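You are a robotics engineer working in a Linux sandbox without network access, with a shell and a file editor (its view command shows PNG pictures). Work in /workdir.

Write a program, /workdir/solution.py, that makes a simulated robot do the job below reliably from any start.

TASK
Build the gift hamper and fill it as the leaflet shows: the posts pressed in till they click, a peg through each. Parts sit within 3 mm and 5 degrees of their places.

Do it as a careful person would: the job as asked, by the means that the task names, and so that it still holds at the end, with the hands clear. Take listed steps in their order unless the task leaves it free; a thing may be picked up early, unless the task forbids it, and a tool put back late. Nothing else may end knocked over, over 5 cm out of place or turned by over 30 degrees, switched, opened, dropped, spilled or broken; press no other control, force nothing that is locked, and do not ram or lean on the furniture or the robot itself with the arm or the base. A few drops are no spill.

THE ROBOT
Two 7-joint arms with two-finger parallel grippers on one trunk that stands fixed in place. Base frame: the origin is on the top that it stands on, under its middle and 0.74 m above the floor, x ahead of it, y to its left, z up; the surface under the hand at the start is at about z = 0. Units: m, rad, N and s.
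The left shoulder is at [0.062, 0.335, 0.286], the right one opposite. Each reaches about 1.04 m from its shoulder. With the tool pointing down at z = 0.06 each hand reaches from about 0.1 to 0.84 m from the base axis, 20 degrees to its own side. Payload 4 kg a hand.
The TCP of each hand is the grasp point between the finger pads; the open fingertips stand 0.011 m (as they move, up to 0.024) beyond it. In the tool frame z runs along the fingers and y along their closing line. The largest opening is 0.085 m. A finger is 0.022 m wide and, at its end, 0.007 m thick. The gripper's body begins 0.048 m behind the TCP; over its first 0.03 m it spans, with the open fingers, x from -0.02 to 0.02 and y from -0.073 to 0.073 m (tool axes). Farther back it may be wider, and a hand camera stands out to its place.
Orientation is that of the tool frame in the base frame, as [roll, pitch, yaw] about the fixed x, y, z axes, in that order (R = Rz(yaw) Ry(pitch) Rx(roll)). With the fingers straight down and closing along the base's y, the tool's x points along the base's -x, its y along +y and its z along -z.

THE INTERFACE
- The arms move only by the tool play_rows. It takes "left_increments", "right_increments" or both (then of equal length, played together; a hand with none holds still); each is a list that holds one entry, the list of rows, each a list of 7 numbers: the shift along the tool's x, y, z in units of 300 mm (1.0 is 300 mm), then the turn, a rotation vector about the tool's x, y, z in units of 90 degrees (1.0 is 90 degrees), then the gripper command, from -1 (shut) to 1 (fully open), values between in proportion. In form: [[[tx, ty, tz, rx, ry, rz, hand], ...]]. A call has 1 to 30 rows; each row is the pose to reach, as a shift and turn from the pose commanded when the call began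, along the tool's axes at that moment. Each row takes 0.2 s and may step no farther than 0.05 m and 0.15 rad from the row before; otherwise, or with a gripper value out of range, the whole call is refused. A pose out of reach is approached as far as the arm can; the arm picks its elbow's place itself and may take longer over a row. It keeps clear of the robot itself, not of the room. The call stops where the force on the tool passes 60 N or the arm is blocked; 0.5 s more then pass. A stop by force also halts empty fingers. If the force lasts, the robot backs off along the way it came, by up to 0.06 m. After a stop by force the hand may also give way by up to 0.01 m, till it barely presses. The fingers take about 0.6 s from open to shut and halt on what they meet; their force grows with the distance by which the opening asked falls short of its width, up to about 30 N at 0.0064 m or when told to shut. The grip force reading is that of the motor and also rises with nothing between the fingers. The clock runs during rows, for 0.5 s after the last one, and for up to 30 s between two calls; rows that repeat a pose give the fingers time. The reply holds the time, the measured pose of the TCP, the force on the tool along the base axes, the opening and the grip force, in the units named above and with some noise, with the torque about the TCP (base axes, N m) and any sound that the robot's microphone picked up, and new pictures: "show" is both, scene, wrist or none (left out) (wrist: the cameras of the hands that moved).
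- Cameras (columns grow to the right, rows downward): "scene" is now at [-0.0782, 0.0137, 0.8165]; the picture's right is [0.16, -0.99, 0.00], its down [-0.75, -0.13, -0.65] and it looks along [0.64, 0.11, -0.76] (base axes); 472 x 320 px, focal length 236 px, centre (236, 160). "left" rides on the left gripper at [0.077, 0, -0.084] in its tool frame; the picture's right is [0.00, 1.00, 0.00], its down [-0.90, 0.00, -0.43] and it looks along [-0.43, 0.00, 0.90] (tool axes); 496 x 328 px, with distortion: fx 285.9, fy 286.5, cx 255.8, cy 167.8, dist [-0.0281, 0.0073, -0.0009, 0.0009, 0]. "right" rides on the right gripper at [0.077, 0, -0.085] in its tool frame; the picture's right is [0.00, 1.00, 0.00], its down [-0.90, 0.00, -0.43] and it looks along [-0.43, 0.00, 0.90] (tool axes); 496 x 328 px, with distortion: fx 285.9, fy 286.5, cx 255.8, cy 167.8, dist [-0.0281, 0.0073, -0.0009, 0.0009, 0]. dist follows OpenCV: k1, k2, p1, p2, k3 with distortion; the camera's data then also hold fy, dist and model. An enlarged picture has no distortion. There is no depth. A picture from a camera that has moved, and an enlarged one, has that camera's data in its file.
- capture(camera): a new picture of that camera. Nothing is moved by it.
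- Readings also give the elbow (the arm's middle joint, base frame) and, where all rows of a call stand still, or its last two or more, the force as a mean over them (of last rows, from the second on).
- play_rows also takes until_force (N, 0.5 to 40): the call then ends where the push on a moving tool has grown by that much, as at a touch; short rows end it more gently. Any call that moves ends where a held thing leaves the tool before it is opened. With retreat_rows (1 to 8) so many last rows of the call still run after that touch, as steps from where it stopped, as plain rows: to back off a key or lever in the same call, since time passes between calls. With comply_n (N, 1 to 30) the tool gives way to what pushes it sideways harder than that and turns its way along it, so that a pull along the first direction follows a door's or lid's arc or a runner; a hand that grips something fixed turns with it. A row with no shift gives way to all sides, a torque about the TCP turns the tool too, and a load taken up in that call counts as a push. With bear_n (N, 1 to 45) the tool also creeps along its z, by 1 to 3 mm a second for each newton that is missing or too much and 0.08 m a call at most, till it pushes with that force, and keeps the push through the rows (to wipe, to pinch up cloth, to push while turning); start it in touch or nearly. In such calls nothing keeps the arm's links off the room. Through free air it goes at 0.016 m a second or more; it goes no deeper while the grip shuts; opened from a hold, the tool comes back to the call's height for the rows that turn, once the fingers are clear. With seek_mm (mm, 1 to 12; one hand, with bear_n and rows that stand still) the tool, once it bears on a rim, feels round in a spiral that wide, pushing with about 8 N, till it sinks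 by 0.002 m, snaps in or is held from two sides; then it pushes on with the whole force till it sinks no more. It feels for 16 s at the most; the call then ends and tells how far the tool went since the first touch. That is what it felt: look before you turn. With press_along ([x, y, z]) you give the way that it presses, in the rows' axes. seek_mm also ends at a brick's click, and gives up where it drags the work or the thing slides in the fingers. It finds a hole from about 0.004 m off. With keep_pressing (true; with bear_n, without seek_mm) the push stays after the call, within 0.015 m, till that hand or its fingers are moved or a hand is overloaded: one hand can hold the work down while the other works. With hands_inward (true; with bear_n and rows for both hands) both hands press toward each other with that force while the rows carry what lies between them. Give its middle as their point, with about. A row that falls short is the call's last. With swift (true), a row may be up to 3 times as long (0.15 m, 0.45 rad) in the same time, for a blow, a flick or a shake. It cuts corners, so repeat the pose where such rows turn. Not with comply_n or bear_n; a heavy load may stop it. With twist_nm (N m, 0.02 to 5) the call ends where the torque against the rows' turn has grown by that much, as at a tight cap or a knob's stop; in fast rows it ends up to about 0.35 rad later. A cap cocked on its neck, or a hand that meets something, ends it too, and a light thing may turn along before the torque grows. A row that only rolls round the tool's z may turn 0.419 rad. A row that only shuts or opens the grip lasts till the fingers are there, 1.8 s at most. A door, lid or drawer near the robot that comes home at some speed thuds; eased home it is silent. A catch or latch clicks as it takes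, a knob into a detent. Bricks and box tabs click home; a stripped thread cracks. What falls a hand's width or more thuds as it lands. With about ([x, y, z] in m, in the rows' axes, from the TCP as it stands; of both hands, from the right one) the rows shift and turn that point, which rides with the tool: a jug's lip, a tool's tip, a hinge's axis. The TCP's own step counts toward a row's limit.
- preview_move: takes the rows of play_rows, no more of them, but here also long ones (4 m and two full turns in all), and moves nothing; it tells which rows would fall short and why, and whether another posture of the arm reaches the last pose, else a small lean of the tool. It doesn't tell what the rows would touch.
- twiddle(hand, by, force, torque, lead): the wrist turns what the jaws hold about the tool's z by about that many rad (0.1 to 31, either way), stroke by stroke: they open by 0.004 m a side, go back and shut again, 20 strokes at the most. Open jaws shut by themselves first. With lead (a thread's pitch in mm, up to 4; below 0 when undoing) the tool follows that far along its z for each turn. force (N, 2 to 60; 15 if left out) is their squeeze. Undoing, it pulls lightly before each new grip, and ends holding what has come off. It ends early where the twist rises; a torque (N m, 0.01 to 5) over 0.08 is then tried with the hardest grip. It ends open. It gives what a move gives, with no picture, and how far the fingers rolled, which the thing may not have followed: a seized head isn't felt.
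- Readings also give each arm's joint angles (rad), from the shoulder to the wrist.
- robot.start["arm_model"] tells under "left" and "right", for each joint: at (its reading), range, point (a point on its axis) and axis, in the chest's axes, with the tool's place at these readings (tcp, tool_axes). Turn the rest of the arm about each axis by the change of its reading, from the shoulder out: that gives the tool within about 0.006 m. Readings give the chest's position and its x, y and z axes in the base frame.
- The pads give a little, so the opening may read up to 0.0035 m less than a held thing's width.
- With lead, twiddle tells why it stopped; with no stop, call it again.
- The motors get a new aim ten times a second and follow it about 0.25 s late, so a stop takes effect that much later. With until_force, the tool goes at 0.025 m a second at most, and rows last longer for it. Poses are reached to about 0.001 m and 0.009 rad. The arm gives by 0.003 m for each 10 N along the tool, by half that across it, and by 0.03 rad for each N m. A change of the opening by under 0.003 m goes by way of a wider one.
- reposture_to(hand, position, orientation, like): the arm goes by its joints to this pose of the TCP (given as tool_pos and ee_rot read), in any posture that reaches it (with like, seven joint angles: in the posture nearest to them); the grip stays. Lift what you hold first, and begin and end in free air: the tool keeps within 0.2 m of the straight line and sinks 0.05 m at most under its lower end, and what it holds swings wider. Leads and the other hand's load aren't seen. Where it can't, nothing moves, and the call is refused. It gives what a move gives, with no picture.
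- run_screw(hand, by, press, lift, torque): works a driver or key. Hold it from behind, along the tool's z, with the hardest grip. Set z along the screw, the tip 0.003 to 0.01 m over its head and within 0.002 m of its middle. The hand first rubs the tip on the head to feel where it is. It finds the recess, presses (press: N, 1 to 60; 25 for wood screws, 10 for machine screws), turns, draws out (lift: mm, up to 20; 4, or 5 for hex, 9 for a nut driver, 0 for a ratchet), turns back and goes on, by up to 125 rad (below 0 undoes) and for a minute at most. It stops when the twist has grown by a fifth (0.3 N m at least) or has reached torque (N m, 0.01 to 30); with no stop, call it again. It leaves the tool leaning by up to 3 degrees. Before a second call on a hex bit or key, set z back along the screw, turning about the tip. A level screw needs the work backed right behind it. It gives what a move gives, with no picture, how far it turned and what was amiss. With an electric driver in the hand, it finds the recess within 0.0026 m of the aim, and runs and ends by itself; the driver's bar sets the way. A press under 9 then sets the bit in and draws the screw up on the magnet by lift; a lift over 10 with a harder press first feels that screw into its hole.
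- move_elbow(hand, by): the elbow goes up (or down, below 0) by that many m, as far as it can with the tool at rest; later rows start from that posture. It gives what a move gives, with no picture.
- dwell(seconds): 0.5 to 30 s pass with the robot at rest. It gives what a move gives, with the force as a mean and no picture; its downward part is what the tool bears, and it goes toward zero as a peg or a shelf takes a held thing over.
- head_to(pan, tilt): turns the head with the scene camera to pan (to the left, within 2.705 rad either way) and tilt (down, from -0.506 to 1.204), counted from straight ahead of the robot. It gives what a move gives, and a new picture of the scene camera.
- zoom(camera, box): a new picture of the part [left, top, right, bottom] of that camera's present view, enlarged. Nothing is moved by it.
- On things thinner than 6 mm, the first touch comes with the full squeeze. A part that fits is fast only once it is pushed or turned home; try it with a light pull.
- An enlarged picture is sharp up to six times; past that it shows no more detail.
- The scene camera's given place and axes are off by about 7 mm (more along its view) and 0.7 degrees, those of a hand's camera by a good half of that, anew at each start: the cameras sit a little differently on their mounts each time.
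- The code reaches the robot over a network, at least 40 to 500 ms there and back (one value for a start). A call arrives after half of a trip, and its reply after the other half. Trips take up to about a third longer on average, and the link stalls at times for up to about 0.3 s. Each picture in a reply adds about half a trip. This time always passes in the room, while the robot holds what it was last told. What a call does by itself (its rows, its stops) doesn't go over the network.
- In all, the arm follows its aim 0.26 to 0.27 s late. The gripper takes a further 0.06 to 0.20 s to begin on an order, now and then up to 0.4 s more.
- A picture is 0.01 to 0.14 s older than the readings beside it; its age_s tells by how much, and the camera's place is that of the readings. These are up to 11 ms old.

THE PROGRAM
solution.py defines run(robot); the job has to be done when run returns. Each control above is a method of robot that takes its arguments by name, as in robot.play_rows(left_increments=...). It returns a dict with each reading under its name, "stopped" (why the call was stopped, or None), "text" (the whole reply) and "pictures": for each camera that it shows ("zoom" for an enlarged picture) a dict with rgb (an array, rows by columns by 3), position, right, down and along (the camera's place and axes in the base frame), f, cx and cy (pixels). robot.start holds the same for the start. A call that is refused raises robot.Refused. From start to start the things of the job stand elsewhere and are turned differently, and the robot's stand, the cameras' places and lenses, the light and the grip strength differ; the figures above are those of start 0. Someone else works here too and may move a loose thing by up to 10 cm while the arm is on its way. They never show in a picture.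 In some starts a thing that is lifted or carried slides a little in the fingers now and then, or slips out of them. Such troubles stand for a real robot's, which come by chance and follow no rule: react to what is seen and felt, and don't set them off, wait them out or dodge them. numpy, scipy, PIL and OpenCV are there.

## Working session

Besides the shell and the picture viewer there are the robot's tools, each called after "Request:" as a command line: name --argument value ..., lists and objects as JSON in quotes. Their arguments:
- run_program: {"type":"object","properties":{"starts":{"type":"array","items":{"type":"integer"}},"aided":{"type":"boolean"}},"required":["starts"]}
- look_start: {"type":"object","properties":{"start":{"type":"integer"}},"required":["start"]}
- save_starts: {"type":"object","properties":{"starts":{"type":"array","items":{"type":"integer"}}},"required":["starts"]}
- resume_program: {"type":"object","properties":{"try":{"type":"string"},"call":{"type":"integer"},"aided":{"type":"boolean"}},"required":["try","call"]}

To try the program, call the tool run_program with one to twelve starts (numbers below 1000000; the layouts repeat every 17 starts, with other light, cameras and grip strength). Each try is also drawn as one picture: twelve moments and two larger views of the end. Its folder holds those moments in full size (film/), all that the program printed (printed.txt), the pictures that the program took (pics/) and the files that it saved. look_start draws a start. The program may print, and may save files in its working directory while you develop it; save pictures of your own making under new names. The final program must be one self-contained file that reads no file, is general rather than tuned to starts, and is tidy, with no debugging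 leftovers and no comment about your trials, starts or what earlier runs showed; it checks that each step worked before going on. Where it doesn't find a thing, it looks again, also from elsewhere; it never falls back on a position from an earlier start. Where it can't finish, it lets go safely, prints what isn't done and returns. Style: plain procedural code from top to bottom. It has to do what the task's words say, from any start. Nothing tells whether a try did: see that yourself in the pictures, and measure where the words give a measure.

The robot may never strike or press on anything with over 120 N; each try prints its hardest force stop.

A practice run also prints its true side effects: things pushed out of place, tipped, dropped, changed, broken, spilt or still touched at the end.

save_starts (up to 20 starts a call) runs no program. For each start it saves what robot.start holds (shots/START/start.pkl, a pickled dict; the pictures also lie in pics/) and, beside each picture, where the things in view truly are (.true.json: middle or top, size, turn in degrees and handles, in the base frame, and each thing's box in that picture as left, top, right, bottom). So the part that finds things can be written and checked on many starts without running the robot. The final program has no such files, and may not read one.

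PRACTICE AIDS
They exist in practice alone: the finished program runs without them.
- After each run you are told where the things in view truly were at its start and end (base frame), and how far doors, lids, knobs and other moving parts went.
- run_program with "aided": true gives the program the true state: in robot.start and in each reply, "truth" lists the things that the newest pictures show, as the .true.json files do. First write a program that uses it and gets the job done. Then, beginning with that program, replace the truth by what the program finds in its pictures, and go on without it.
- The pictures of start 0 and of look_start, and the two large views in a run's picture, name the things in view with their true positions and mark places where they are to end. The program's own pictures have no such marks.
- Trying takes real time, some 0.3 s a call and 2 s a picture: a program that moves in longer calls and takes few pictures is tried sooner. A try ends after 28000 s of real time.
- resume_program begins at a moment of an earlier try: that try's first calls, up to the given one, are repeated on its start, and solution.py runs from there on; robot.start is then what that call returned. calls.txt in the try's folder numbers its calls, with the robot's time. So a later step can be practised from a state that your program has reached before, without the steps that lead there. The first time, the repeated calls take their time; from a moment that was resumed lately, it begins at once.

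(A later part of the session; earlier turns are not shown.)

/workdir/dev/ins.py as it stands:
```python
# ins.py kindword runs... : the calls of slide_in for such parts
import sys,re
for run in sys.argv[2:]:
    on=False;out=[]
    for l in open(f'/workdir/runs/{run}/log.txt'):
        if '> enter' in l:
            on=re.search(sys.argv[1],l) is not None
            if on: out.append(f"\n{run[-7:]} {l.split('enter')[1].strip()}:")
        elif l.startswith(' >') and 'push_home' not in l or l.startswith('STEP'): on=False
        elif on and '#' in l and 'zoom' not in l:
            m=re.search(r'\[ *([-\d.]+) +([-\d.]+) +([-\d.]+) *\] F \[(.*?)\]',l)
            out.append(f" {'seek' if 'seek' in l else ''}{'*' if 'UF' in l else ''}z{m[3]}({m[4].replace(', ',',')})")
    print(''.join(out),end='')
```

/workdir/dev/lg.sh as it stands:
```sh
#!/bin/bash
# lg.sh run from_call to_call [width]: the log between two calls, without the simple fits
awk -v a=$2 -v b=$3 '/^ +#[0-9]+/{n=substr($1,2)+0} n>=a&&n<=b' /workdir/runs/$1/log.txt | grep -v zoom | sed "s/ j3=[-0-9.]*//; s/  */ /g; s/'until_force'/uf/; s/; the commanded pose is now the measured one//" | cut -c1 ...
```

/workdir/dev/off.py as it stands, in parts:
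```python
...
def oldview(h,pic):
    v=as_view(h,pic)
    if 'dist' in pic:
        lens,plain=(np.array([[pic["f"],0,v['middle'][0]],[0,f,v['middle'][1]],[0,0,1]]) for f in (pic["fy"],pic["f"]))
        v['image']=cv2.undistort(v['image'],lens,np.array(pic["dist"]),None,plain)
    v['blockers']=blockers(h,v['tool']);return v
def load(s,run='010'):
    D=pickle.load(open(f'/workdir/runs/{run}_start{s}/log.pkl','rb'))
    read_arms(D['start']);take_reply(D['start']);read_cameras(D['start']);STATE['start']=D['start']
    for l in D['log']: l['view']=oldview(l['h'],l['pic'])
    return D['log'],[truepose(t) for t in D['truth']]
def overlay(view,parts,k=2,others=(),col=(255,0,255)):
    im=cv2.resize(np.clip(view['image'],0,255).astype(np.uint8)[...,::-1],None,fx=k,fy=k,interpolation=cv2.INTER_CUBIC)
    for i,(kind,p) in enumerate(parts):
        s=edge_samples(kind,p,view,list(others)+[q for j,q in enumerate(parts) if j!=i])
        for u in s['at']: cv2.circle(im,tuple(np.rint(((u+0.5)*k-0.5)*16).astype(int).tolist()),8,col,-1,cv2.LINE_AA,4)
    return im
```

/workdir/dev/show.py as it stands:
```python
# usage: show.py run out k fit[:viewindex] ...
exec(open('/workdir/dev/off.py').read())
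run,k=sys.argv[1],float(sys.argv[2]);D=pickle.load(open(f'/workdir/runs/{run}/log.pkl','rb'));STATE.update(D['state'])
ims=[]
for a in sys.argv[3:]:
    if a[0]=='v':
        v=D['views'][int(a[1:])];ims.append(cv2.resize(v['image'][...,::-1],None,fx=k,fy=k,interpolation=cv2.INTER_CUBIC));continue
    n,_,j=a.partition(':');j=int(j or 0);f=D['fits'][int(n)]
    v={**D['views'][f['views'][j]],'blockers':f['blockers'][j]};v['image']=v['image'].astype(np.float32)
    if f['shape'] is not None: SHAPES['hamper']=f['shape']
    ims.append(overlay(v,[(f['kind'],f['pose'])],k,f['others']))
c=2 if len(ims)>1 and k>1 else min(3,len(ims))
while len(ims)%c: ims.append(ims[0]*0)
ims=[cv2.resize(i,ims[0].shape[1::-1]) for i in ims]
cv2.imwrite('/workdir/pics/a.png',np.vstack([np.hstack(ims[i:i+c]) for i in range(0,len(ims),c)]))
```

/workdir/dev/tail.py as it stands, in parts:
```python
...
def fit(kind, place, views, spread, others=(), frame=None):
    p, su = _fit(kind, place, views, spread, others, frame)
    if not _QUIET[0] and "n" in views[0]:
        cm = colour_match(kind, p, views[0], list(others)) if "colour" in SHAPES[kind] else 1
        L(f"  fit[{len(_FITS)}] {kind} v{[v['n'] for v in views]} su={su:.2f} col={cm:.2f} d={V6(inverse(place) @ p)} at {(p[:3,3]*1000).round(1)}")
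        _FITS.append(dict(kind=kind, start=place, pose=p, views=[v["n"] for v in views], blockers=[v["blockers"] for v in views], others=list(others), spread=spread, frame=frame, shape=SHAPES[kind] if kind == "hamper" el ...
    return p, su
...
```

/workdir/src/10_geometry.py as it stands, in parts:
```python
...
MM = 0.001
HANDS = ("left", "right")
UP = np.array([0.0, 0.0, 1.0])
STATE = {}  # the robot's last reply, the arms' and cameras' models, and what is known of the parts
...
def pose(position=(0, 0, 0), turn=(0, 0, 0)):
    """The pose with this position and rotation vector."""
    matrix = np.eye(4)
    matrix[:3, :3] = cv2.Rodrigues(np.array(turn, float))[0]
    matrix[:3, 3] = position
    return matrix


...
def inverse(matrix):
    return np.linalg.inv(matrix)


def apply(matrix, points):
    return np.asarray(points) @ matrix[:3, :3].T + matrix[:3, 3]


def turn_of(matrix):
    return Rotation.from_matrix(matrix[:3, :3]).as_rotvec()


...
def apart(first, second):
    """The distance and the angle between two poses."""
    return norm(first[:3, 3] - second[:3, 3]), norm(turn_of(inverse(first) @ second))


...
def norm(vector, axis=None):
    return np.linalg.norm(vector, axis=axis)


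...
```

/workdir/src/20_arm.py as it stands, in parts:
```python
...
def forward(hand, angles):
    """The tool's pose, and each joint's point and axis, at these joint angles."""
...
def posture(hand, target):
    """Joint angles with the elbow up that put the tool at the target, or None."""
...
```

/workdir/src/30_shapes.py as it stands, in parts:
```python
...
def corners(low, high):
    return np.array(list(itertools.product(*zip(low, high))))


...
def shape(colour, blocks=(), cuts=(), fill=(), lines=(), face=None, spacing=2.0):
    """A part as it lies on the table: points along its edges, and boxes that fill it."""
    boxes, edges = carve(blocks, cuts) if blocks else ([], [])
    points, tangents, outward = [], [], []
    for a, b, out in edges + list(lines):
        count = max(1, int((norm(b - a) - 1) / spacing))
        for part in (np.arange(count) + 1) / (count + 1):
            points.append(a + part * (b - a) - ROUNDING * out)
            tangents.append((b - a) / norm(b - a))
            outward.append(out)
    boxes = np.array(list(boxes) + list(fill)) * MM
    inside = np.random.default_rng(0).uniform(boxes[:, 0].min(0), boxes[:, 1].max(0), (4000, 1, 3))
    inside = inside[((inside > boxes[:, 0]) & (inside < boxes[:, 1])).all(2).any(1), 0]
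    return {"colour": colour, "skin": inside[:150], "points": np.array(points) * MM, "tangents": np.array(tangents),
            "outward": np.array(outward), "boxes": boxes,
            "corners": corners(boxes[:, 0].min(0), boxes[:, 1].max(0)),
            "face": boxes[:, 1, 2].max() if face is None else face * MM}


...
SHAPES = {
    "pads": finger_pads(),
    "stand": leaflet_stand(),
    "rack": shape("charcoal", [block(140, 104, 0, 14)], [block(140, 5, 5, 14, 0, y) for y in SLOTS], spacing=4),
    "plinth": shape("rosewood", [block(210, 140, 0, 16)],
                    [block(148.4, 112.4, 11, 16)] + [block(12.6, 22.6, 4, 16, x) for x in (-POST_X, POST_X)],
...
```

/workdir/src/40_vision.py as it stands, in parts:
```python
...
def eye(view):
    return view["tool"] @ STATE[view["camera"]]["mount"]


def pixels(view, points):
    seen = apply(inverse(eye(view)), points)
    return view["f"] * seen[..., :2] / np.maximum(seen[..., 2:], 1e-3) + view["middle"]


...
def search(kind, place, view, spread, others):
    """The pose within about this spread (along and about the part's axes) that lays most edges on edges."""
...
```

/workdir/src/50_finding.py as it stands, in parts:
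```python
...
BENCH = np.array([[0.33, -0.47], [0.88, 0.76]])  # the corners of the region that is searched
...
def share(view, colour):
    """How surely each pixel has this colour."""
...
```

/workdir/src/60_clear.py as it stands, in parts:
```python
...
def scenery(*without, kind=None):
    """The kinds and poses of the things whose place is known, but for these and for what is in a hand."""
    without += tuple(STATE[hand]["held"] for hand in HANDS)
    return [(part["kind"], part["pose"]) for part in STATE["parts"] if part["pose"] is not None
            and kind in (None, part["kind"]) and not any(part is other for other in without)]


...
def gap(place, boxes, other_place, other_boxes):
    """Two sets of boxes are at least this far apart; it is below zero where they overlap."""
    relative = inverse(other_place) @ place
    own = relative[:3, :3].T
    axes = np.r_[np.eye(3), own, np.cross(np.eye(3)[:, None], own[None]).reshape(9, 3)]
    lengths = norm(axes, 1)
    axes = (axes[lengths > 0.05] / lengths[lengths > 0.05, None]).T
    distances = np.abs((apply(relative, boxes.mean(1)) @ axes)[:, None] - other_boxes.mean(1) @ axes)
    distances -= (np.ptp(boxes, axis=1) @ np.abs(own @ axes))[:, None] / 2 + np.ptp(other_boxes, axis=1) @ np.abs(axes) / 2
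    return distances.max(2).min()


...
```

```bash
cd /workdir; export OMP_NUM_THREADS=1 OPENBLAS_NUM_THREADS=1; python3 dev/show.py 017_start12 1.6 153 v292 161 v301
```

```text
Traceback (most recent call last):
  File "/workdir/dev/show.py", line 7, in <module>
    v=D['views'][int(a[1:])];ims.append(cv2.resize(v['image'][...,::-1],None,fx=k,fy=k,interpolation=cv2.INTER_CUBIC));continue
      ~~~~~~~~~~^^^^^^^^^^^^
KeyError: 301
```

View /workdir/pics/a.png

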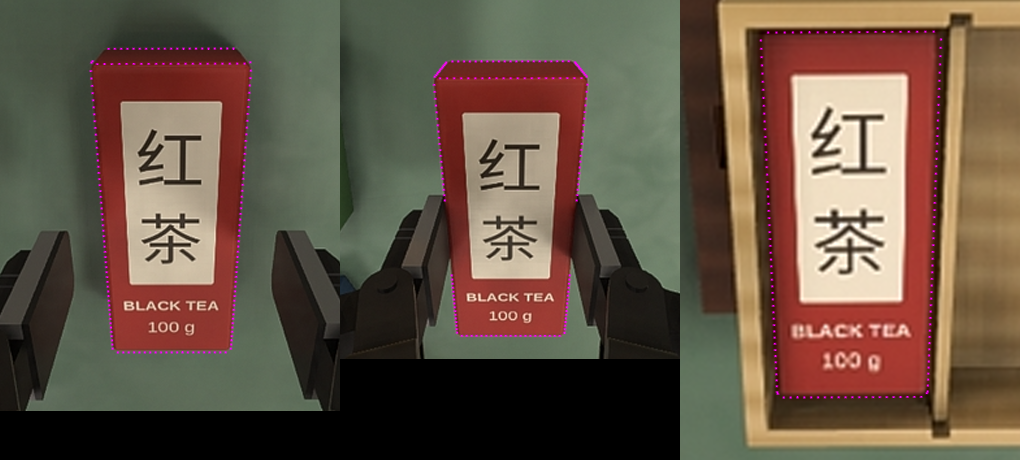

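```bash
cd /workdir; export OMP_NUM_THREADS=1 OPENBLAS_NUM_THREADS=1; python3 dev/show.py 017_start12 1.6 153 v292 161 v302
```

```text
(no output)
```

View /workdir/pics/a.png

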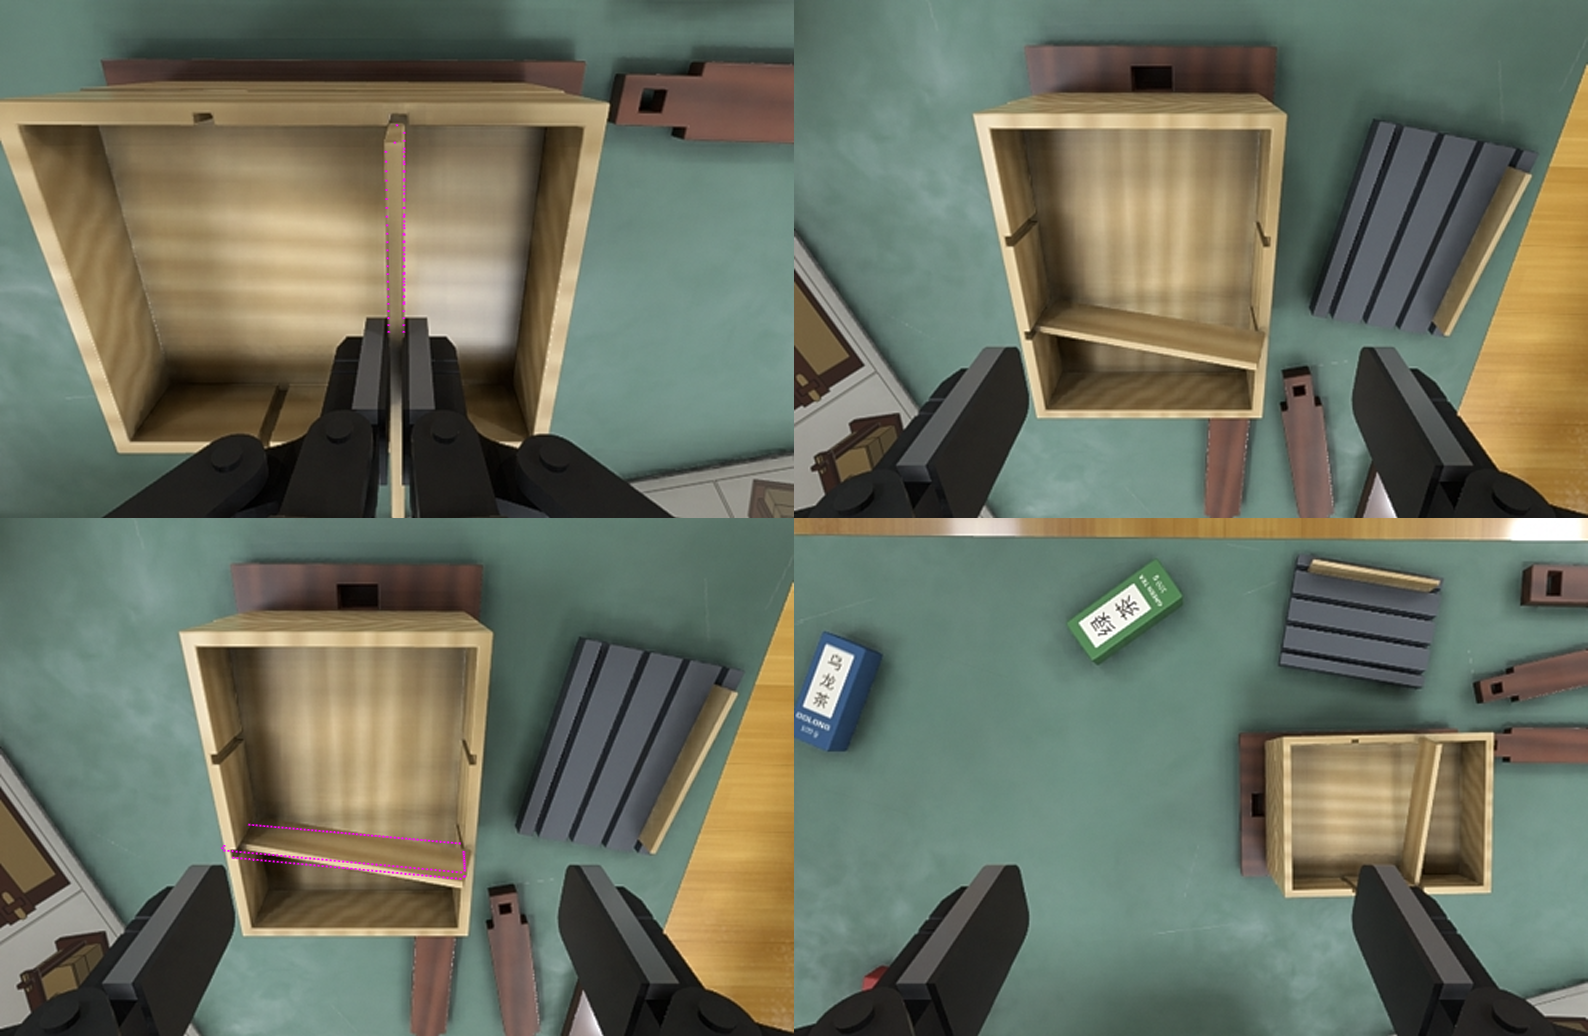

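```bash
cd /workdir; for r in runs/01[2-7]_start*; do grep -B1 -H "SETBACK in [a-z_]* the .* slipped" $r/log.txt 2>/dev/null | grep -E "left the tool|#" | sed "s/ j3=[-0-9.]*//; s/  */ /g; s/runs.//; s/.log.txt//; s/F \[.*o=/o=/" | cut -c1-150; done; python3 - <<'E'
import re,glob,numpy as np
for f in sorted(glob.glob('/workdir/runs/01[47]_start*/log.txt')):
    out=[];cur=[];n=-1
    for l in open(f):
        if l.startswith('STEP'):
            if cur: out.append(f"{n}:{min(cur):.1f}/{max(cur):.1f}")
            cur=[];n=l.split()[1]
        m=re.search(r'j3=([-\d.]+)',l)
        if m: cur.append(float(m[1]))
    if cur: out.append(f"{n}:{min(cur):.1f}/{max(cur):.1f}")
    print(f[14:26],' '.join(out[1::2]))
E
```

```text
016_start16- #301 t=544 l n=11 [591.2 148.6 152.2] o=0.1/30 stopped in row 11 (left hand): the held thing left the tool; the commanded pose is now the
016_start9- #231 t=458 l n=7 [580.5 -73.7 105.2] o=0.0/34
016_start9- #259 t=521 l n=28 [503.7 -62.9 155.6] o=0.0/34 stopped in row 7 (left hand): the held thing left the tool; the commanded pose is now the m
017_start11- #314 t=527 l n=1 [574.9 78.2 182.5] o=42.6/0
017_start13- #53 t=140 l n=1 [678.8 115.4 105. ] o=4.0/0
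017_start13- #265 t=584 l n=1 [ 449.7 -159.2 104.7] o=6.1/0
017_start13- #350 t=777 l n=1 [753.4 131.7 101.6] o=4.1/0
017_start14- #201 t=364 l n=1 [701.9 380.6 155.5] o=40.1/0
017_start15- #115 t=226 l n=1 [709.5 92.5 96.3] o=4.1/0
017_start15- #379 t=699 l n=1 [690.6 215.6 168.4] o=43.3/0
014_start3/l 0:-0.1/0.3 2:-0.1/0.3
014_start5/l 0:0.2/0.2 2:-0.1/0.2 4:-0.5/-0.1 6:-0.1/-0.0 8:-0.3/-0.1 10:-0.4/-0.1 12:-0.1/0.2 14:-0.5/0.3 16:-0.4/0.3 18:-0.5/0.3
014_start6/l 0:0.2/0.2 2:-0.4/-0.1
017_start10/ 0:-0.2/0.2 1:-1.2/0.0 3:-0.7/-0.4 5:-0.8/-0.3 7:-0.7/-0.0 9:-0.7/0.1 10:-0.5/0.2 10:-0.6/0.3 10:-0.7/-0.5
017_start11/ 0:0.2/0.2 2:-0.2/0.2 4:-0.5/-0.1 6:-0.1/-0.1 8:-0.4/0.3 10:-0.1/0.1 10:-0.0/0.2 10:0.0/0.2
017_start12/ 0:0.1/0.4 2:-0.1/0.3 4:-0.4/-0.0 6:-0.5/-0.0 8:-0.3/0.4 8:0.1/0.2 8:0.1/0.3
017_start13/ 0:0.2/0.3 1:-1.1/0.2 3:-0.7/-0.3 5:-0.3/-0.1 7:-0.6/0.1 8:-0.7/-0.0 9:-0.9/-0.1 10:-0.8/0.2 10:-0.8/0.3 10:-0.9/-0.7
017_start14/ 0:-0.1/-0.1 2:-0.5/0.3 4:-0.5/0.4 6:-0.5/0.1 6:-0.0/0.2 6:0.0/0.3
017_start15/ 0:0.2/0.2 2:-0.4/0.1 3:-0.6/-0.2 5:-0.6/-0.2 7:-0.6/-0.4 9:-0.4/0.3 10:-0.3/-0.2 11:-0.4/0.2 11:-0.5/0.3 11:-0.6/-0.5
017_start4/l 0:-0.1/-0.1 2:-0.4/0.0 4:-0.4/0.4 6:-0.4/0.4 8:-0.4/0.1 10:-0.3/0.1 11:-0.6/-0.2 13:-0.1/0.4 15:-1.1/0.1 15:-1.2/0.1 15:-1.3/0.2
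017_start8/l 0:0.2/0.3 2:-0.5/0.2 4:-0.5/-0.1 6:-0.5/-0.1 8:-0.4/0.3 10:-0.1/0.1 10:-0.2/0.2 10:-0.3/0.2
```

```bash
cd /workdir; export OMP_NUM_THREADS=1 OPENBLAS_NUM_THREADS=1; cat > dev/t13.py <<'E'
exec(open('/workdir/dev/off.py').read())
for run in sys.argv[1:]:
    D=pickle.load(open(f'/workdir/runs/{run}/log.pkl','rb'));STATE.update(D['state'])
    boxes=SHAPES['stand']['boxes'];rows=[]
    def cl(h,a):
        s,e,w=forward(h,a)[1][[1,3,5]];pts=np.r_[np.linspace(s,e,22),np.linspace(e,w,12)]
        return min(norm(np.maximum(0,np.maximum(boxes[:,0]-l,l-boxes[:,1])),2).min() for _,st in scenery(kind='stand') for l in [apply(inverse(st),pts)[:,None]]),e[2]
    last={h:None for h in HANDS}
    for i,(n,k,r) in enumerate(D['calls']):
        h=k.get('hand') or ('left' if 'left_increments' in k else 'right')
        if h+'_joint angles' not in r: continue
        a=np.array(r[h+'_joint angles']);c,e=cl(h,a)
        t=forward(h,a)[0];m=posture(h,t)
        c2,e2=cl(h,m) if m is not None else (np.nan,np.nan)
        rows.append((c,c2,e2-e,a[2],0 if last[h] is None else a[2]-last[h],i,h=='left',*t[:3,3]));last[h]=a[2]
    rows=np.array(rows)
    print(run,'min actual',rows[rows[:,0].argmin()].round(3),'| max drop',np.nanmax(rows[:,2]).round(3),'max dj3',np.abs(rows[:,4]).max().round(2))
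E
python3 dev/t13.py 014_start5 017_start{4,8,10,11,12,13,14,15}; dev/lg.sh 017_start4 470 505 150 | grep -v fit | head -60
```

```text
014_start5 min actual [  0.051   0.061   0.02   -0.548  -0.002 344.      1.      0.704  -0.11    0.024] | max drop 0.021 max dj3 0.83
017_start4 min actual [  0.037   0.091   0.113  -1.061  -0.012 401.      1.      0.571  -0.239   0.044] | max drop 0.163 max dj3 0.78
017_start8 min actual [  0.063   0.066   0.006  -0.34    0.004 209.      1.      0.766   0.096   0.041] | max drop 0.054 max dj3 0.78
017_start10 min actual [  0.061   0.07    0.02   -0.66    0.005 277.      1.      0.761   0.114   0.041] | max drop 0.079 max dj3 0.77
017_start11 min actual [  0.072   0.077   0.009  -0.41    0.    186.      1.      0.746   0.107   0.041] | max drop 0.038 max dj3 0.75
017_start12 min actual [  0.073   0.076   0.005  -0.288   0.003 201.      1.      0.757   0.104   0.041] | max drop 0.034 max dj3 0.74
017_start13 min actual [  0.063   0.08    0.042  -0.871   0.01  277.      1.      0.754   0.134   0.043] | max drop 0.064 max dj3 0.8
017_start14 min actual [  0.084   0.084   0.001  -0.019   0.004 127.      1.      0.798   0.278   0.056] | max drop 0.013 max dj3 0.78
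017_start15 min actual [  0.053     nan     nan  -0.396   0.012 259.      1.      0.763   0.115   0.1  ] | max drop 0.034 max dj3 0.76
 #470 t=788 r n=24 [ 495.8 -448.4 340. ] F [0.3, -0.2, 0.5] T [0.03, 0.01, 0.04] o=85.1/0
 #471 t=794 l n=28 [612. 246.1 271.1] F [-0.7, 0.4, 0.8] T [0.03, -0.04, 0.02] o=85.2/0
 #472 t=796 l n=7 [574.2 127. 258.2] F [1.0, 0.0, -0.3] T [0.03, -0.02, 0.04] o=85.2/0
 > take post left cost=1.3 open=39 grasp=[ 58.55 -0. -13.16] [ 1223.4 -0. -2893.6]
 #474 t=798 l n=1 [574.3 127.2 257.9] F [-0.6, 0.5, 0.2] T [0.01, -0.01, 0.02] o=38.2/0
 #475 t=804 l n=28 [684.9 -41.5 83.7] F [0.4, 0.0, 0.0] T [0.03, -0.03, 0.0] o=38.7/0
 #476 t=805 l n=1 [682.4 -43.1 85. ] F [0.0, 0.6, 0.9] T [-0.02, 0.06, 0.01] o=38.7/0
 #478 t=807 l n=5 [683.5 -41.7 40.8] F [-0.3, 0.7, 0.2] T [-0.01, -0.01, -0.04] o=38.7/0
 #480 t=808 l n=2 [682.3 -41.7 38.5] F [-0.6, -0.1, 0.4] T [0.0, -0.01, 0.0] o=38.7/0
 #481 t=809 l n=2 [681.2 -41.8 38.3] F [0.3, -0.1, 0.4] T [-0.03, 0.01, 0.02] o=38.7/0
 lined up [-0.84 0.16 0.25] [0. 1. 1.5]
 #482 t=811 l n=5 {uf: 5} [680.5 -42.7 24.8] F [0.2, 0.0, 0.4] T [0.0, -0.01, 0.01] o=38.6/0
 #483 t=812 l n=1 [680.4 -42.7 25. ] F [0.5, 0.2, 1.0] T [-0.05, 0.02, 0.03] o=33.9/21
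 #484 t=814 l n=7 [681.5 -40.8 84.3] F [0.3, 0.3, -1.5] T [0.03, 0.01, 0.0] o=33.9/22
 LOAD moved 0.8mm 13mrad [-0.3 0.73 -0.14] [ 0.1 0.5 -12.8]
 > seat_part post
 > aim_at_seat post
 #486 t=821 l n=28 [607.9 132.2 316.4] F [-0.3, -0.8, -0.9] T [0.01, 0.01, -0.05] o=33.9/22
 #487 t=823 l n=9 [589.6 130. 204.8] F [-0.5, 1.1, -0.3] T [0.01, -0.03, -0.01] o=33.9/22
 LOAD moved 0.4mm 3mrad [ 0.04 -0.16 0.33] [0. 0.6 2.8]
 #489 t=825 l n=4 [591.4 129.2 170.8] F [-0.7, -0.7, -0.9] T [-0.02, 0.04, -0.04] o=33.9/22
 LOAD moved 0.4mm 4mrad [-0.04 -0.27 -0.28] [ 0.1 -1.1 3.6]
 #491 t=826 l n=2 [591.5 130.2 168.3] F [-0.1, -0.6, -0.6] T [0.0, 0.02, 0.01] o=33.9/22
 #492 t=827 l n=2 [591.7 130.1 168.5] F [-0.7, 0.5, -0.5] T [-0.05, 0.02, 0.0] o=33.9/22
 #493 t=828 l n=2 [592.7 130.3 169.1] F [-0.1, 0.4, -1.1] T [0.02, 0.01, 0.02] o=33.9/21
 #494 t=830 l n=2 [591.7 130.2 168.8] F [0.8, -0.4, 0.0] T [-0.02, -0.02, 0.02] o=33.9/21
 lined up [-0.24 -0.14 0.25] [-1.2 4.6 2.1]
 > enter post
 #495 t=831 l n=5 {uf: 3} [591.5 130.9 163.6] F [0.4, -0.7, -0.7] T [-0.06, -0.02, 0.0] o=33.9/22
 > push_home post
 #496 t=833 l n=5 {uf: 6} [591.8 130.6 155.9] F [-0.9, 1.1, 5.1] T [0.04, 0.0, 0.0] o=33.9/22
 #497 t=836 l n=11 {uf: 28} [592.9 130.1 154.5] F [-4.2, 0.5, 15.1] T [0.0, -0.18, 0.02] o=33.9/22 heard: snap
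 > let_go
 #498 t=837 l n=1 [592.8 130.1 154.5] F [-0.6, 0.0, -0.3] T [-0.02, -0.01, 0.02] o=38.0/0
 #499 t=839 l n=5 [591.5 130. 203.1] F [-0.8, -0.9, 0.0] T [-0.01, -0.04, 0.01] o=38.0/0
 > overview
 #500 t=840 l n=5 [575.5 129.9 256.8] F [-1.0, -0.4, -0.2] T [0.01, 0.01, -0.04] o=38.0/0
 #501 t=841 l n=1 [575.5 129.9 256.6] F [0.6, -0.2, -0.7] T [0.01, -0.02, 0.01] o=85.0/0
 SEATED post miss=1.5 [0.05 0.37 1.41] [ 1. -0.1 -0.4]
 > click_home post post
STEP 15 post call 502 cpu 83
 > choose post
 > take post left cost=1.5 open=46 grasp=[31.06 -0. 26.72] [ -0. -2641.6 -0. ]
 #503 t=852 l n=1 [575.5 129.9 256.6] F [-0.3, -0.1, 1.1] T [0.02, 0.02, 0.0] o=46.5/0
 #504 t=859 l n=28 [629.9 -72.1 143.5] F [-0.6, -0.6, 0.0] T [-0.01, -0.01, 0.0] o=46.5/0
 #505 t=860 l n=3 [629.6 -71.8 86.7] F [-0.2, -0.5, -0.3] T [0.02, 0.0, -0.01] o=46.5/0
```

```bash
cd /workdir; python3 dev/ins.py 'tray|lid|rail|peg|post' 014_start5 017_start{4,8,10,11,12,13,14,15} 2>&1 | cut -c1-200; echo; for s in 4 8 10 11 12 13 14 15; do grep -hE "SEATED.*(tray|jar|lid)" runs/017_start$s/log.txt | sed 's/ SEATED //; s/ \[.*//' | tr '\n' ';'; echo; done; python3 - <<'E'
import pickle,glob,numpy as np
seen={}
for f in sorted(glob.glob('/workdir/runs/01[2-7]_start*/log.pkl')):
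    s=int(f.split('start')[1].split('/')[0])
    try: D=pickle.load(open(f,'rb'))
    except Exception as e: continue
    if 0 in D.get('snap',{}): seen[s]=(f,pickle.loads(D['snap'][0][1]))
for s,(f,S) in sorted(seen.items()):
    P={p['kind']:p['pose'] for p in S['parts']}
    d=lambda k:f"{k[:5]} {P[k][0,3]:.2f},{P[k][1,3]:.2f},{np.degrees(np.arctan2(P[k][1,0],P[k][0,0])):.0f}" if P.get(k) is not None else k+' none'
    print(s,f[14:17],d('plinth'),d('rack'),'missing',[p['kind'] for p in S['parts'] if p['pose'] is None])
pickle.dump({s:v[1] for s,v in seen.items()},open('/workdir/dev/layouts.pkl','wb'))
E
```

```text
_start4 deep tray: z74.2(0.2,0.6,-0.8) z73.1(-0.6,1.5,2.5)
_start4 shallow tray: z111.9(1.1,0.5,-1.4) z110.4(0.3,0.8,2.2)
_start4 lid: z140.6(0.3,-0.1,-1.9) z138.4(-0.2,2.2,1.0)
_start4 post: z163.6(0.4,-0.7,-0.7) z155.9(-0.9,1.1,5.1) z154.5(-4.2,0.5,15.1)
_start8 deep tray: z75.8(0.9,1.1,-1.9) z74.2(2.9,1.1,0.4)
_start8 shallow tray: *z113.4(1.1,0.4,-1.1) z123.7(-0.8,-0.5,-1.8)
_start8 shallow tray: z111.1(-0.7,0.8,-1.9) z110.2(0.8,0.2,2.6)
start10 deep tray: z74.9(0.4,-0.2,-1.3) z73.3(-1.1,0.4,1.0)
start10 shallow tray: z111.7(0.1,1.1,-1.7) z110.4(0.8,-1.6,1.2)
start11 deep tray: *z75.9(-1.2,0.2,-2.1) *z76.2(-0.6,0.1,-2.2)
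start11 shallow tray: *z115.1(-1.3,-0.4,0.8) z123.4(0.0,0.6,-2.3)
start11 shallow tray: *z107.6(-0.4,-0.8,-1.5) *z107.(-0.7,0.3,-1.7)
start12 deep tray: z75.(0.2,0.0,-1.6) z73.8(0.7,0.0,2.2)
start12 shallow tray: z111.5(1.2,0.1,-1.5) z109.4(2.4,-0.6,0.8)
start13 deep tray: *z77.6(-0.3,-0.2,-1.3) z74.6(0.7,-0.7,0.6)
start13 shallow tray: z113.5(2.4,0.2,-0.7) z110.5(2.6,-1.0,3.6)
start14 deep tray: z75.9(1.8,0.4,-1.7) *z73.6(-0.1,-1.0,-0.7)
start15 deep tray: *z77.1(0.0,0.3,-2.7) z74.6(-1.3,-0.8,0.1)
start15 shallow tray: z110.1(-0.4,0.0,-2.6) z109.6(-0.1,1.0,2.3)

deep tray miss=0.7;pale jar miss=1.0;dark jar miss=1.1;dark jar miss=0.6;pale jar miss=1.2;shallow tray miss=1.3;lid miss=0.6;
deep tray miss=1.2;pale jar miss=1.0;dark jar miss=0.5;dark jar miss=0.5;pale jar miss=0.9;shallow tray miss=1.1;
deep tray miss=0.8;pale jar miss=0.7;dark jar miss=0.2;dark jar miss=1.0;pale jar miss=0.3;shallow tray miss=1.2;
deep tray miss=0.4;pale jar miss=0.7;dark jar miss=0.9;dark jar miss=0.3;pale jar miss=0.3;shallow tray miss=1.2;
deep tray miss=1.0;pale jar miss=0.7;dark jar miss=1.0;dark jar miss=2.1;pale jar miss=0.9;shallow tray miss=1.3;
deep tray miss=0.7;pale jar miss=1.2;dark jar miss=0.6;dark jar miss=1.6;pale jar miss=0.5;shallow tray miss=1.4;
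deep tray miss=1.3;pale jar miss=1.8;dark jar miss=2.4;dark jar miss=1.0;
deep tray miss=1.1;pale jar miss=0.3;dark jar miss=0.6;dark jar miss=0.8;pale jar miss=0.9;shallow tray miss=1.3;
0 012 plint 0.51,0.13,100 rack 0.69,0.09,96 missing []
1 012 plint 0.52,0.11,91 rack 0.69,0.12,86 missing []
2 012 plint 0.57,0.11,88 rack 0.72,0.15,93 missing []
3 014 plint 0.54,0.12,92 rack 0.74,0.18,101 missing []
4 017 plint 0.53,0.13,-177 rack 0.74,0.11,88 missing []
5 014 plint 0.52,0.12,79 rack 0.75,0.17,85 missing []
6 014 plint 0.57,0.13,92 rack 0.73,0.16,80 missing []
7 015 plint 0.51,0.13,93 rack 0.68,0.15,85 missing []
8 017 plint 0.53,0.12,90 rack 0.73,0.11,76 missing []
9 016 plint 0.55,0.14,87 rack 0.74,0.13,86 missing []
10 017 plint 0.55,0.12,90 rack 0.72,0.11,92 missing []
11 017 plint 0.57,0.13,88 rack 0.73,0.10,87 missing []
12 017 plint 0.57,0.11,91 rack 0.75,0.10,81 missing []
13 017 plint 0.54,0.12,94 rack 0.72,0.12,100 missing []
14 017 plint 0.51,0.14,177 rack 0.69,0.10,91 missing []
15 017 plint 0.57,0.13,87 rack 0.72,0.11,93 missing []
16 016 plint 0.53,0.16,77 rack 0.74,0.14,82 missing []
```

```bash
cd /workdir; export OMP_NUM_THREADS=1 OPENBLAS_NUM_THREADS=1; grep -nE "fit.*jar" runs/017_start14/log.txt | sed -n '1,2p;14,15p' | cut -c1-120; grep -nE "zoom" runs/017_start14/log.txt | tail -32 | awk '{print $2}' | tr '\n' ' '; ls runs/017_start14 runs/017_start14/film | head -30
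```

```text
221:  fit[55] pale jar v[110] su=0.78 col=0.99 d=[ 0.12 -0.8   0.  ] [0. 0. 0.] at [708.8 246.5   0. ]
224:  fit[56] pale jar v[112] su=0.78 col=0.99 d=[ 0.29 -0.19  0.  ] [ 0.  0. -0.] at [709.1 246.3   0. ]
273:  fit[71] pale jar v[135] su=0.75 col=0.99 d=[-1.23 -0.12 -0.78] [ 15.5 -10.   -0.1] at [547.7 104.4  19.2]
286:  fit[73] dark jar v[141] su=0.81 col=0.99 d=[-0.43 -0.67 -0.  ] [ 0. -0. -0.] at [604.7 337.4  -0. ]
#166 #168 #173 #175 #177 #185 #187 #190 #192 #199 #204 #206 #210 #212 #215 #217 #220 #222 #224 #227 #229 #232 #234 #237 #239 #242 #244 #246 #249 #251 #254 #256 runs/017_start14:
calls.txt
film
film.png
leaf.png
log.pkl
log.txt
pics
printed.txt
solution.py

runs/017_start14/film:
00_0s.png
01_60s.png
02_78s.png
03_100s.png
04_120s.png
05_152s.png
06_180s.png
07_229s.png
08_270s.png
09_335s.png
10_394s.png
11_478s.png
```

```bash
cd /workdir; export OMP_NUM_THREADS=1 OPENBLAS_NUM_THREADS=1; python3 dev/show.py 017_start14 1.5 55 v199 v212 v227
```

```text
(no output)
```

View /workdir/pics/a.png

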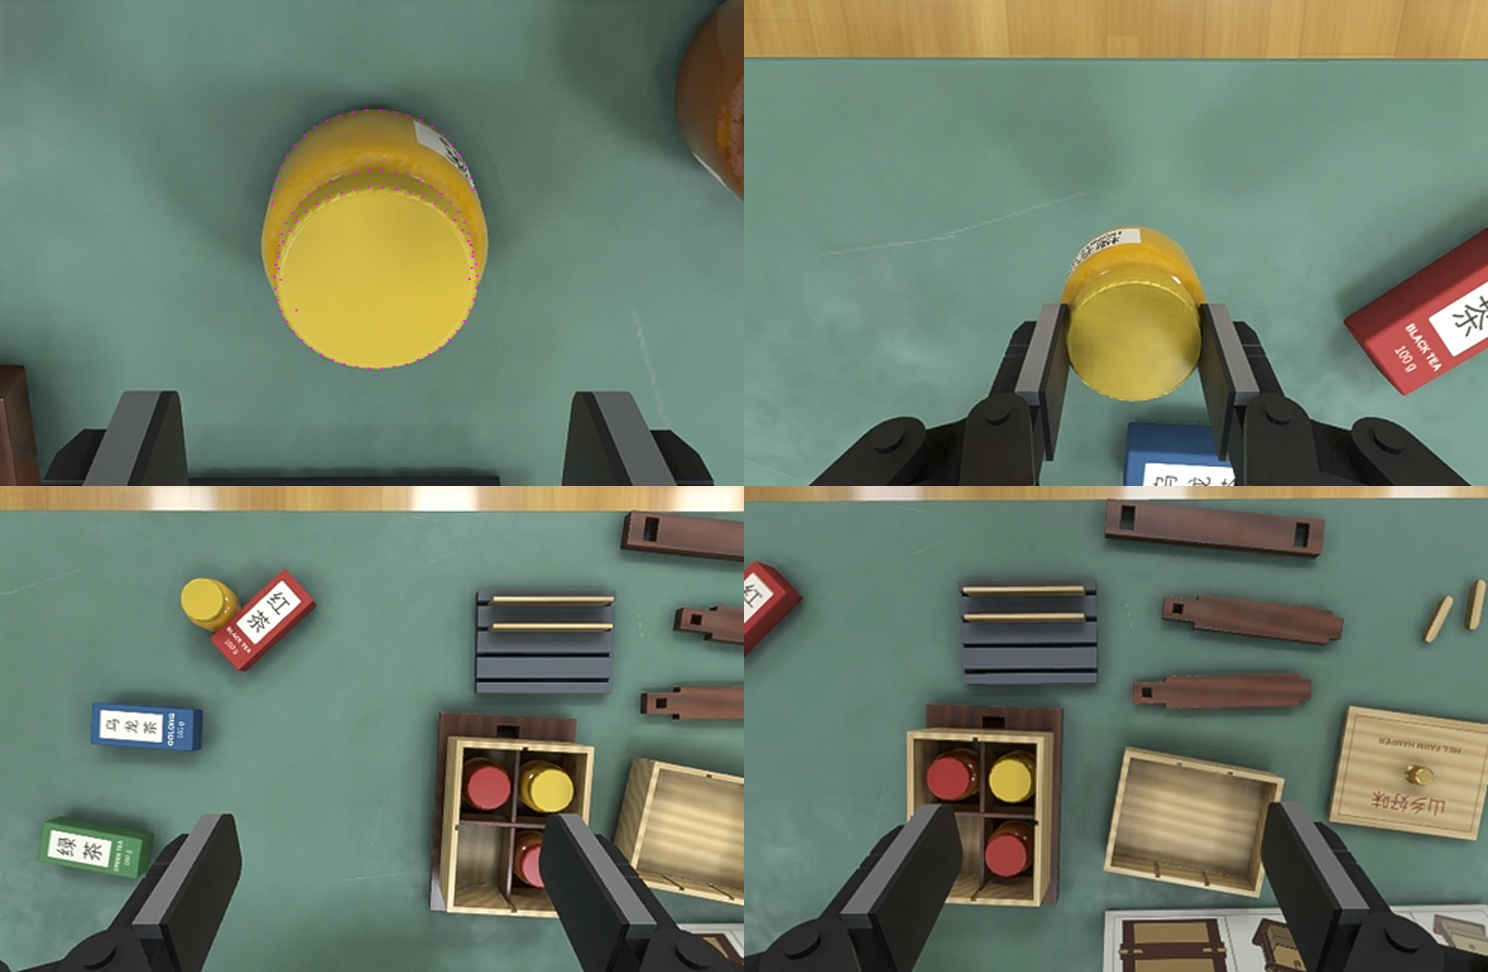

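```bash
cd /workdir; cp -r src dev/src_bak_ctx5; cat > src/57_locate.py <<'E'


# ---------------------------------------------------------------- finding a part that has fallen, however it lies

RESTS = [pose(turn=np.pi / 2 * np.array(turn)) for turn in  # each side of a part can be down
         ((0, 0, 0), (2, 0, 0), (1, 0, 0), (-1, 0, 0), (0, 1, 0), (0, -1, 0))]


def render(view, bodies):
    """For each pixel the depth of the table or of the nearest body, and the body's number (-1 for the table)."""
    rows, columns = np.indices(view["image"].shape[:2])
    rays = np.dstack([(np.dstack([columns, rows]) - view["middle"]) / view["f"], np.ones(rows.shape)])
    depth, which = eye(view)[2, 3] / np.maximum(-rays @ eye(view)[2, :3], 0.1), np.full(rows.shape, -1)
    for number, (place, boxes) in enumerate(bodies):
        into = inverse(place) @ eye(view)
        for box in boxes:
            places = pixels(view, apply(place, corners(*box)))
            low, high = np.clip([places.min(0), places.max(0) + 2], 0, rows.shape[::-1]).astype(int)
            window = np.s_[low[1]:high[1], low[0]:high[0]]
            ends = (box - into[:3, 3])[:, None, None] / (rays[window] @ into[:3, :3].T + 1e-12)
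            near, far = ends.min(0).max(2), ends.max(0).min(2)
            hit = (0 < near) & (near < far) & (near < depth[window])
            depth[window][hit], which[window][hit] = near[hit], number
    return depth.astype(np.float32), which


def edge_distances(view, wanted):
    """For eight directions, how far it is (px) to the nearest edge of that direction among the wanted pixels."""
    image = cv2.GaussianBlur(np.log(view["image"] + 60), (0, 0), 0.7)
    right, down = (125 * cv2.Sobel(image, -1, *order) for order in ((1, 0), (0, 1)))
    edges = wanted & (cv2.Canny(right.astype(np.int16), down.astype(np.int16), 14, 28, L2gradient=True) > 0)
    sine, cosine = (cv2.GaussianBlur(term.sum(2), (0, 0), 1) for term in (-2 * right * down, down ** 2 - right ** 2))
    return [cv2.distanceTransform(np.uint8(~edges | (np.cos(np.arctan2(sine, cosine) - angle) < 0.8)), cv2.DIST_L2, 5)
            for angle in np.arange(8) * np.pi / 4]


def read_clues(kind, view, known):
    """What a picture tells of a missing part: the colours and the edges that no known thing accounts for."""
    colours = SHAPES[kind]["colours"]
    depth, which = render(view, [(place, SHAPES[other]["boxes"]) for other, place in known] + view["blockers"])
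    alike = [number for number, (other, _) in enumerate(known) if other == "stand" or colours & SHAPES[other]["colours"]]
    mat = cv2.erode(np.uint8(share(view, "mat") > 0.7) | (which >= 0), np.ones((3, 3)))
    table = cv2.fillConvexPoly(np.zeros_like(mat), cv2.convexHull(cv2.findNonZero(mat)), 1)
    telling = cv2.erode(table & ~np.isin(which, alike), np.ones((5, 5)))
    own = sum(share(view, colour) for colour in colours)
    new = cv2.erode(table & (np.abs(cv2.Laplacian(1 / depth, -1)) < 0.8 / view["f"]), np.ones((4, 4))) > 0
    return {"view": view, "depth": depth, "colour": own * telling - (1 - own - share(view, "white")),
            "new": new, "distances": edge_distances(view, new)}


def seen_at(clue, turns, shifts, points):
    """For many poses: the points in the camera's axes, their pixels, and whether nothing known hides them."""
    view, into = clue["view"], inverse(eye(clue["view"])).astype(np.float32)
    seen = points.astype(np.float32) @ (into[:3, :3] @ turns).transpose(0, 2, 1) + apply(into, shifts)[:, None]
    slopes = seen[..., :2] / seen[..., 2:]
    places = np.clip(np.float32(view["f"]) * slopes + np.float32(view["middle"] + 0.5), 0, None).astype(np.int32)
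    rows, columns = (np.minimum(places[..., 1 - axis], clue["depth"].shape[axis] - 1) for axis in (0, 1))
    inside = (rows % (clue["depth"].shape[0] - 1) > 0) & (columns % (clue["depth"].shape[1] - 1) > 0)
    return slopes, rows, columns, inside & (seen[..., 2] < clue["depth"][rows, columns] + 0.003)


def colour_merits(kind, clues, turns, shifts, count):
    """For many poses, how far the pictures' colours speak for the part."""
    merits = 0
    for clue in clues:
        _, rows, columns, shown = seen_at(clue, turns, shifts, SHAPES[kind]["inside"][:count])
        merits += (clue["colour"][rows, columns] * shown).mean(1)
    return merits / len(clues)


def edge_merits(kind, clues, turns, shifts, count, blur):
    """For many poses, how well the part's edges fall within the blur (px) of the pictures' new edges."""
    model, merits = SHAPES[kind], 0
    some = np.linspace(0, len(model["points"]) - 1, count).astype(int)
    points, tangents, outward = (model[key][some].astype(np.float32) for key in ("points", "tangents", "outward"))
    for clue in clues:
        if blur not in clue:
            near = [np.exp(-0.5 * (distance / blur) ** 2) for distance in clue["distances"]]
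            clue[blur] = np.array([layer - (cv2.blur(layer, (25, 25)) + 0.15) * clue["new"] for layer in near])
        slopes, rows, columns, shown = seen_at(clue, turns, shifts, points)
        camera = eye(clue["view"]).astype(np.float32)
        shown &= ((((camera[:3, 3] - shifts)[:, None] @ turns) - points) * outward > 0).any(2)
        ways = tangents @ turns.transpose(0, 2, 1) @ camera[:3, :3]
        along = ways[..., :2] - slopes * ways[..., 2:]
        direction = np.rint(np.arctan2(along[..., 1], along[..., 0]) * (8 / np.pi)).astype(np.int32) % 8
        merits += (clue[blur][direction, rows, columns] * shown).mean(1)
    return merits / len(clues)


def height_map(known):
    """The height of the known things over each square millimetre of the table."""
    heights = np.zeros(np.ptp(BENCH / MM, axis=0).astype(int)[::-1], np.float32)
    boxes = [apply(place, corners(*box)) for kind, place in known for box in SHAPES[kind]["boxes"]]
    for box in sorted(boxes, key=lambda box: box[:, 2].max()):
        cv2.fillConvexPoly(heights, cv2.convexHull(np.int32((box[:, :2] - BENCH[0]) / MM)), box[:, 2].max())
    return heights


def scatter(kind, region, heights, chance, count=20000):
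    """Random poses of the part in the region, flat or leaning, on the table or on top of what is there."""
    model = SHAPES[kind]
    odds = 1 / np.ptp(model["corners"], axis=0)[[2, 2, 1, 1, 0, 0]]
    rests = np.array(RESTS)[chance.choice(6, count, p=odds / odds.sum()), :3, :3]
    leans = chance.normal(size=(count, 3)) * (1, 1, 0) * chance.choice((0, 0.15, 0.5), (count, 1))
    spins = np.outer(chance.uniform(0, 2 * np.pi, count), UP)
    turns = np.float32((Rotation.from_rotvec(spins) * Rotation.from_rotvec(leans)).as_matrix() @ rests)
    shifts = np.c_[chance.uniform(*region, (count, 2)), np.zeros(count)] - turns @ model["corners"].mean(0)
    points = np.float32(model["points"][::len(model["points"]) // 80 + 1]) @ turns.transpose(0, 2, 1)
    cells = np.int32((points[..., :2] + np.float32(shifts[:, None, :2] - BENCH[0])) / MM)
    under = heights[cells[..., 1].clip(0, len(heights) - 1), cells[..., 0].clip(0, heights.shape[1] - 1)]
    on_table, on_top = -points[..., 2].min(1), (under - points[..., 2]).max(1)
    shifts[:, 2] = on_table + (on_top - on_table) * np.minimum(1, chance.uniform(0, 4, count))
    return turns, np.float32(shifts)


def best_of(merits, count, *arrays):
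    order = np.argsort(-merits)[:count]
    return [array[order] for array in arrays]


def locate(kind, views, region, known):
    """The pose in the region that the pictures bear out best, and its merit."""
    clues, heights = [read_clues(kind, view, known) for view in views], height_map(known)
    chance, found = np.random.default_rng(), []
    for _ in range(25):
        turns, shifts = scatter(kind, region, heights, chance)
        colours = colour_merits(kind, clues, turns, shifts, 10)
        turns, shifts, colours = best_of(colours.clip(None, 0.3) + chance.uniform(0, 0.3, len(turns)), 5000,
                                         turns, shifts, colours)
        found.append(best_of(edge_merits(kind, clues, turns, shifts, 40, 5) + 0.25 * colours, 24, turns, shifts))
    turns, shifts = map(np.concatenate, zip(*found))
    middle, sizes = SHAPES[kind]["corners"].mean(0), np.ptp(SHAPES[kind]["corners"], axis=0)
    radii = np.sqrt(sizes @ sizes - sizes ** 2) / 2
    for blur, stride, keep in ((5, 4, 400), (5, 3, 300), (5, 3, 200), (3, 2, 150), (3, 2, 100), (3, 1.5, 80),
                               (2, 1, 60), (2, 1, 40), (1.3, 0.6, 30), (1.3, 0.4, 30), (1.3, 0.3, 30)):
        steps = chance.normal(size=(len(turns), 60, 6)) * stride * MM * np.linspace(0, 1.5, 60)[:, None]
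        tried = turns.repeat(60, 0) @ Rotation.from_rotvec(steps[..., 3:].reshape(-1, 3) / radii).as_matrix()
        moves = (shifts + turns @ middle).repeat(60, 0) + steps[..., :3].reshape(-1, 3) - tried @ middle
        tried, moves = np.float32(tried), np.float32(moves)
        merits = edge_merits(kind, clues, tried, moves, 80, blur) + 0.25 * colour_merits(kind, clues, tried, moves, 30)
        best = merits.reshape(-1, 60).argmax(1) + 60 * np.arange(len(turns))
        turns, shifts, merits = best_of(merits[best], keep, tried[best], moves[best], merits[best])
    return pose(shifts[0], Rotation.from_matrix(turns[0]).as_rotvec()), merits[0]
E
python3 - <<'E'
import re
p='/workdir/src/30_shapes.py';s=open(p).read()
s=s.replace('''    return {"colour": colour, "skin": inside[:150], "points": np.array(points) * MM, "tangents": np.array(tangents),
            "outward": np.array(outward), "boxes": boxes,''','''    return {"colour": colour, "colours": {colour}, "inside": inside[:150], "skin": inside[:150], "boxes": boxes,
            "points": np.array(points) * MM, "tangents": np.array(tangents), "outward": np.array(outward),''')
open(p,'w').write(s)
E
cat > dev/t14.py <<'E'
# t14.py run kind x y views... : the general finder on logged views
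exec(open('/workdir/dev/off.py').read())
ims=[]
for arg in sys.argv[1:]:
    run,kind,x,y,*ns=arg.split(',');D=pickle.load(open(f'/workdir/runs/{run}/log.pkl','rb'));STATE.update(D['state'])
    views=[{**D['views'][int(n)],'image':D['views'][int(n)]['image'].astype(np.float32)} for n in ns]
    c=np.array([float(x),float(y)]);t=time.time()
    p,m=locate(kind,views,(c-0.12,c+0.12),scenery())
    print(run,kind,'merit',round(float(m),3),(p[:3,3]*1000).round(1),turn_of(p).round(2),f'{time.time()-t:.1f}s')
    p2,su=fit(kind,p,views,(0.001,0.001,0.001,0.02,0.02,0.02),scenery());print('  su',su,apart(p,p2))
    ims+=[overlay(v,[(kind,p2)],1,scenery()) for v in (views*2)[:3]]
cv2.imwrite('/workdir/pics/a.png',np.vstack([np.hstack([cv2.resize(i,(496,328)) for i in ims[k:k+3]]) for k in range(0,len(ims),3)]))
E
for r in 017_start11 017_start12 017_start14 016_start16; do echo $r; awk '/> recover/{n++} n==1||n==2' runs/$r/log.txt | grep zoom | awk '{print $1}' | tr '\n' ' '; echo; done
```

```text
017_start11
#317 #319 #323 #325 #328 #330 #333 #335 #337 
017_start12
#295 #297 #300 #302 #305 #307 #310 #312 #314 
017_start14
#204 #206 #210 #212 #215 #217 #220 #222 #224 
016_start16
#270 #278 #280 #284 #286 #288 #291 #293 #300 #304 #306 #310 #312 #314 
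```

```bash
cd /workdir; export OMP_NUM_THREADS=1 OPENBLAS_NUM_THREADS=1; timeout 500 python3 dev/t14.py "017_start11,red bar,0.57,0.08,319,317,325,337" "017_start12,plain divider,0.57,0.09,292,295,302,314" "017_start14,pale jar,0.70,0.38,212,210,222,220" "016_start16,shallow tray,0.59,0.15,312,304,310"
```

```text
017_start11 red bar merit 0.254 [586.1  99.7 100.9] [ 0.01 -0.05 -0.05] 10.5s
  su 0.894313 (np.float64(0.0006894690416722315), np.float64(0.015704427810484603))
017_start12 plain divider merit 0.108 [576.1 198.9  81.6] [-0.03  0.76 -3.02] 10.9s
  su 0.42241764 (np.float64(0.004207486184363457), np.float64(0.021382926576112064))
017_start14 pale jar merit 0.585 [732.5 438.5   3. ] [ 0.22  0.04 -2.63] 11.3s
  su 0.60182863 (np.float64(0.0012355328974138294), np.float64(0.009301736587225409))
016_start16 shallow tray merit 0.031 [545.6 174.6  22.7] [ 0.28  0.02 -1.79] 8.7s
  su 0.58223635 (np.float64(0.0003031668087916365), np.float64(0.07481257480452881))
```

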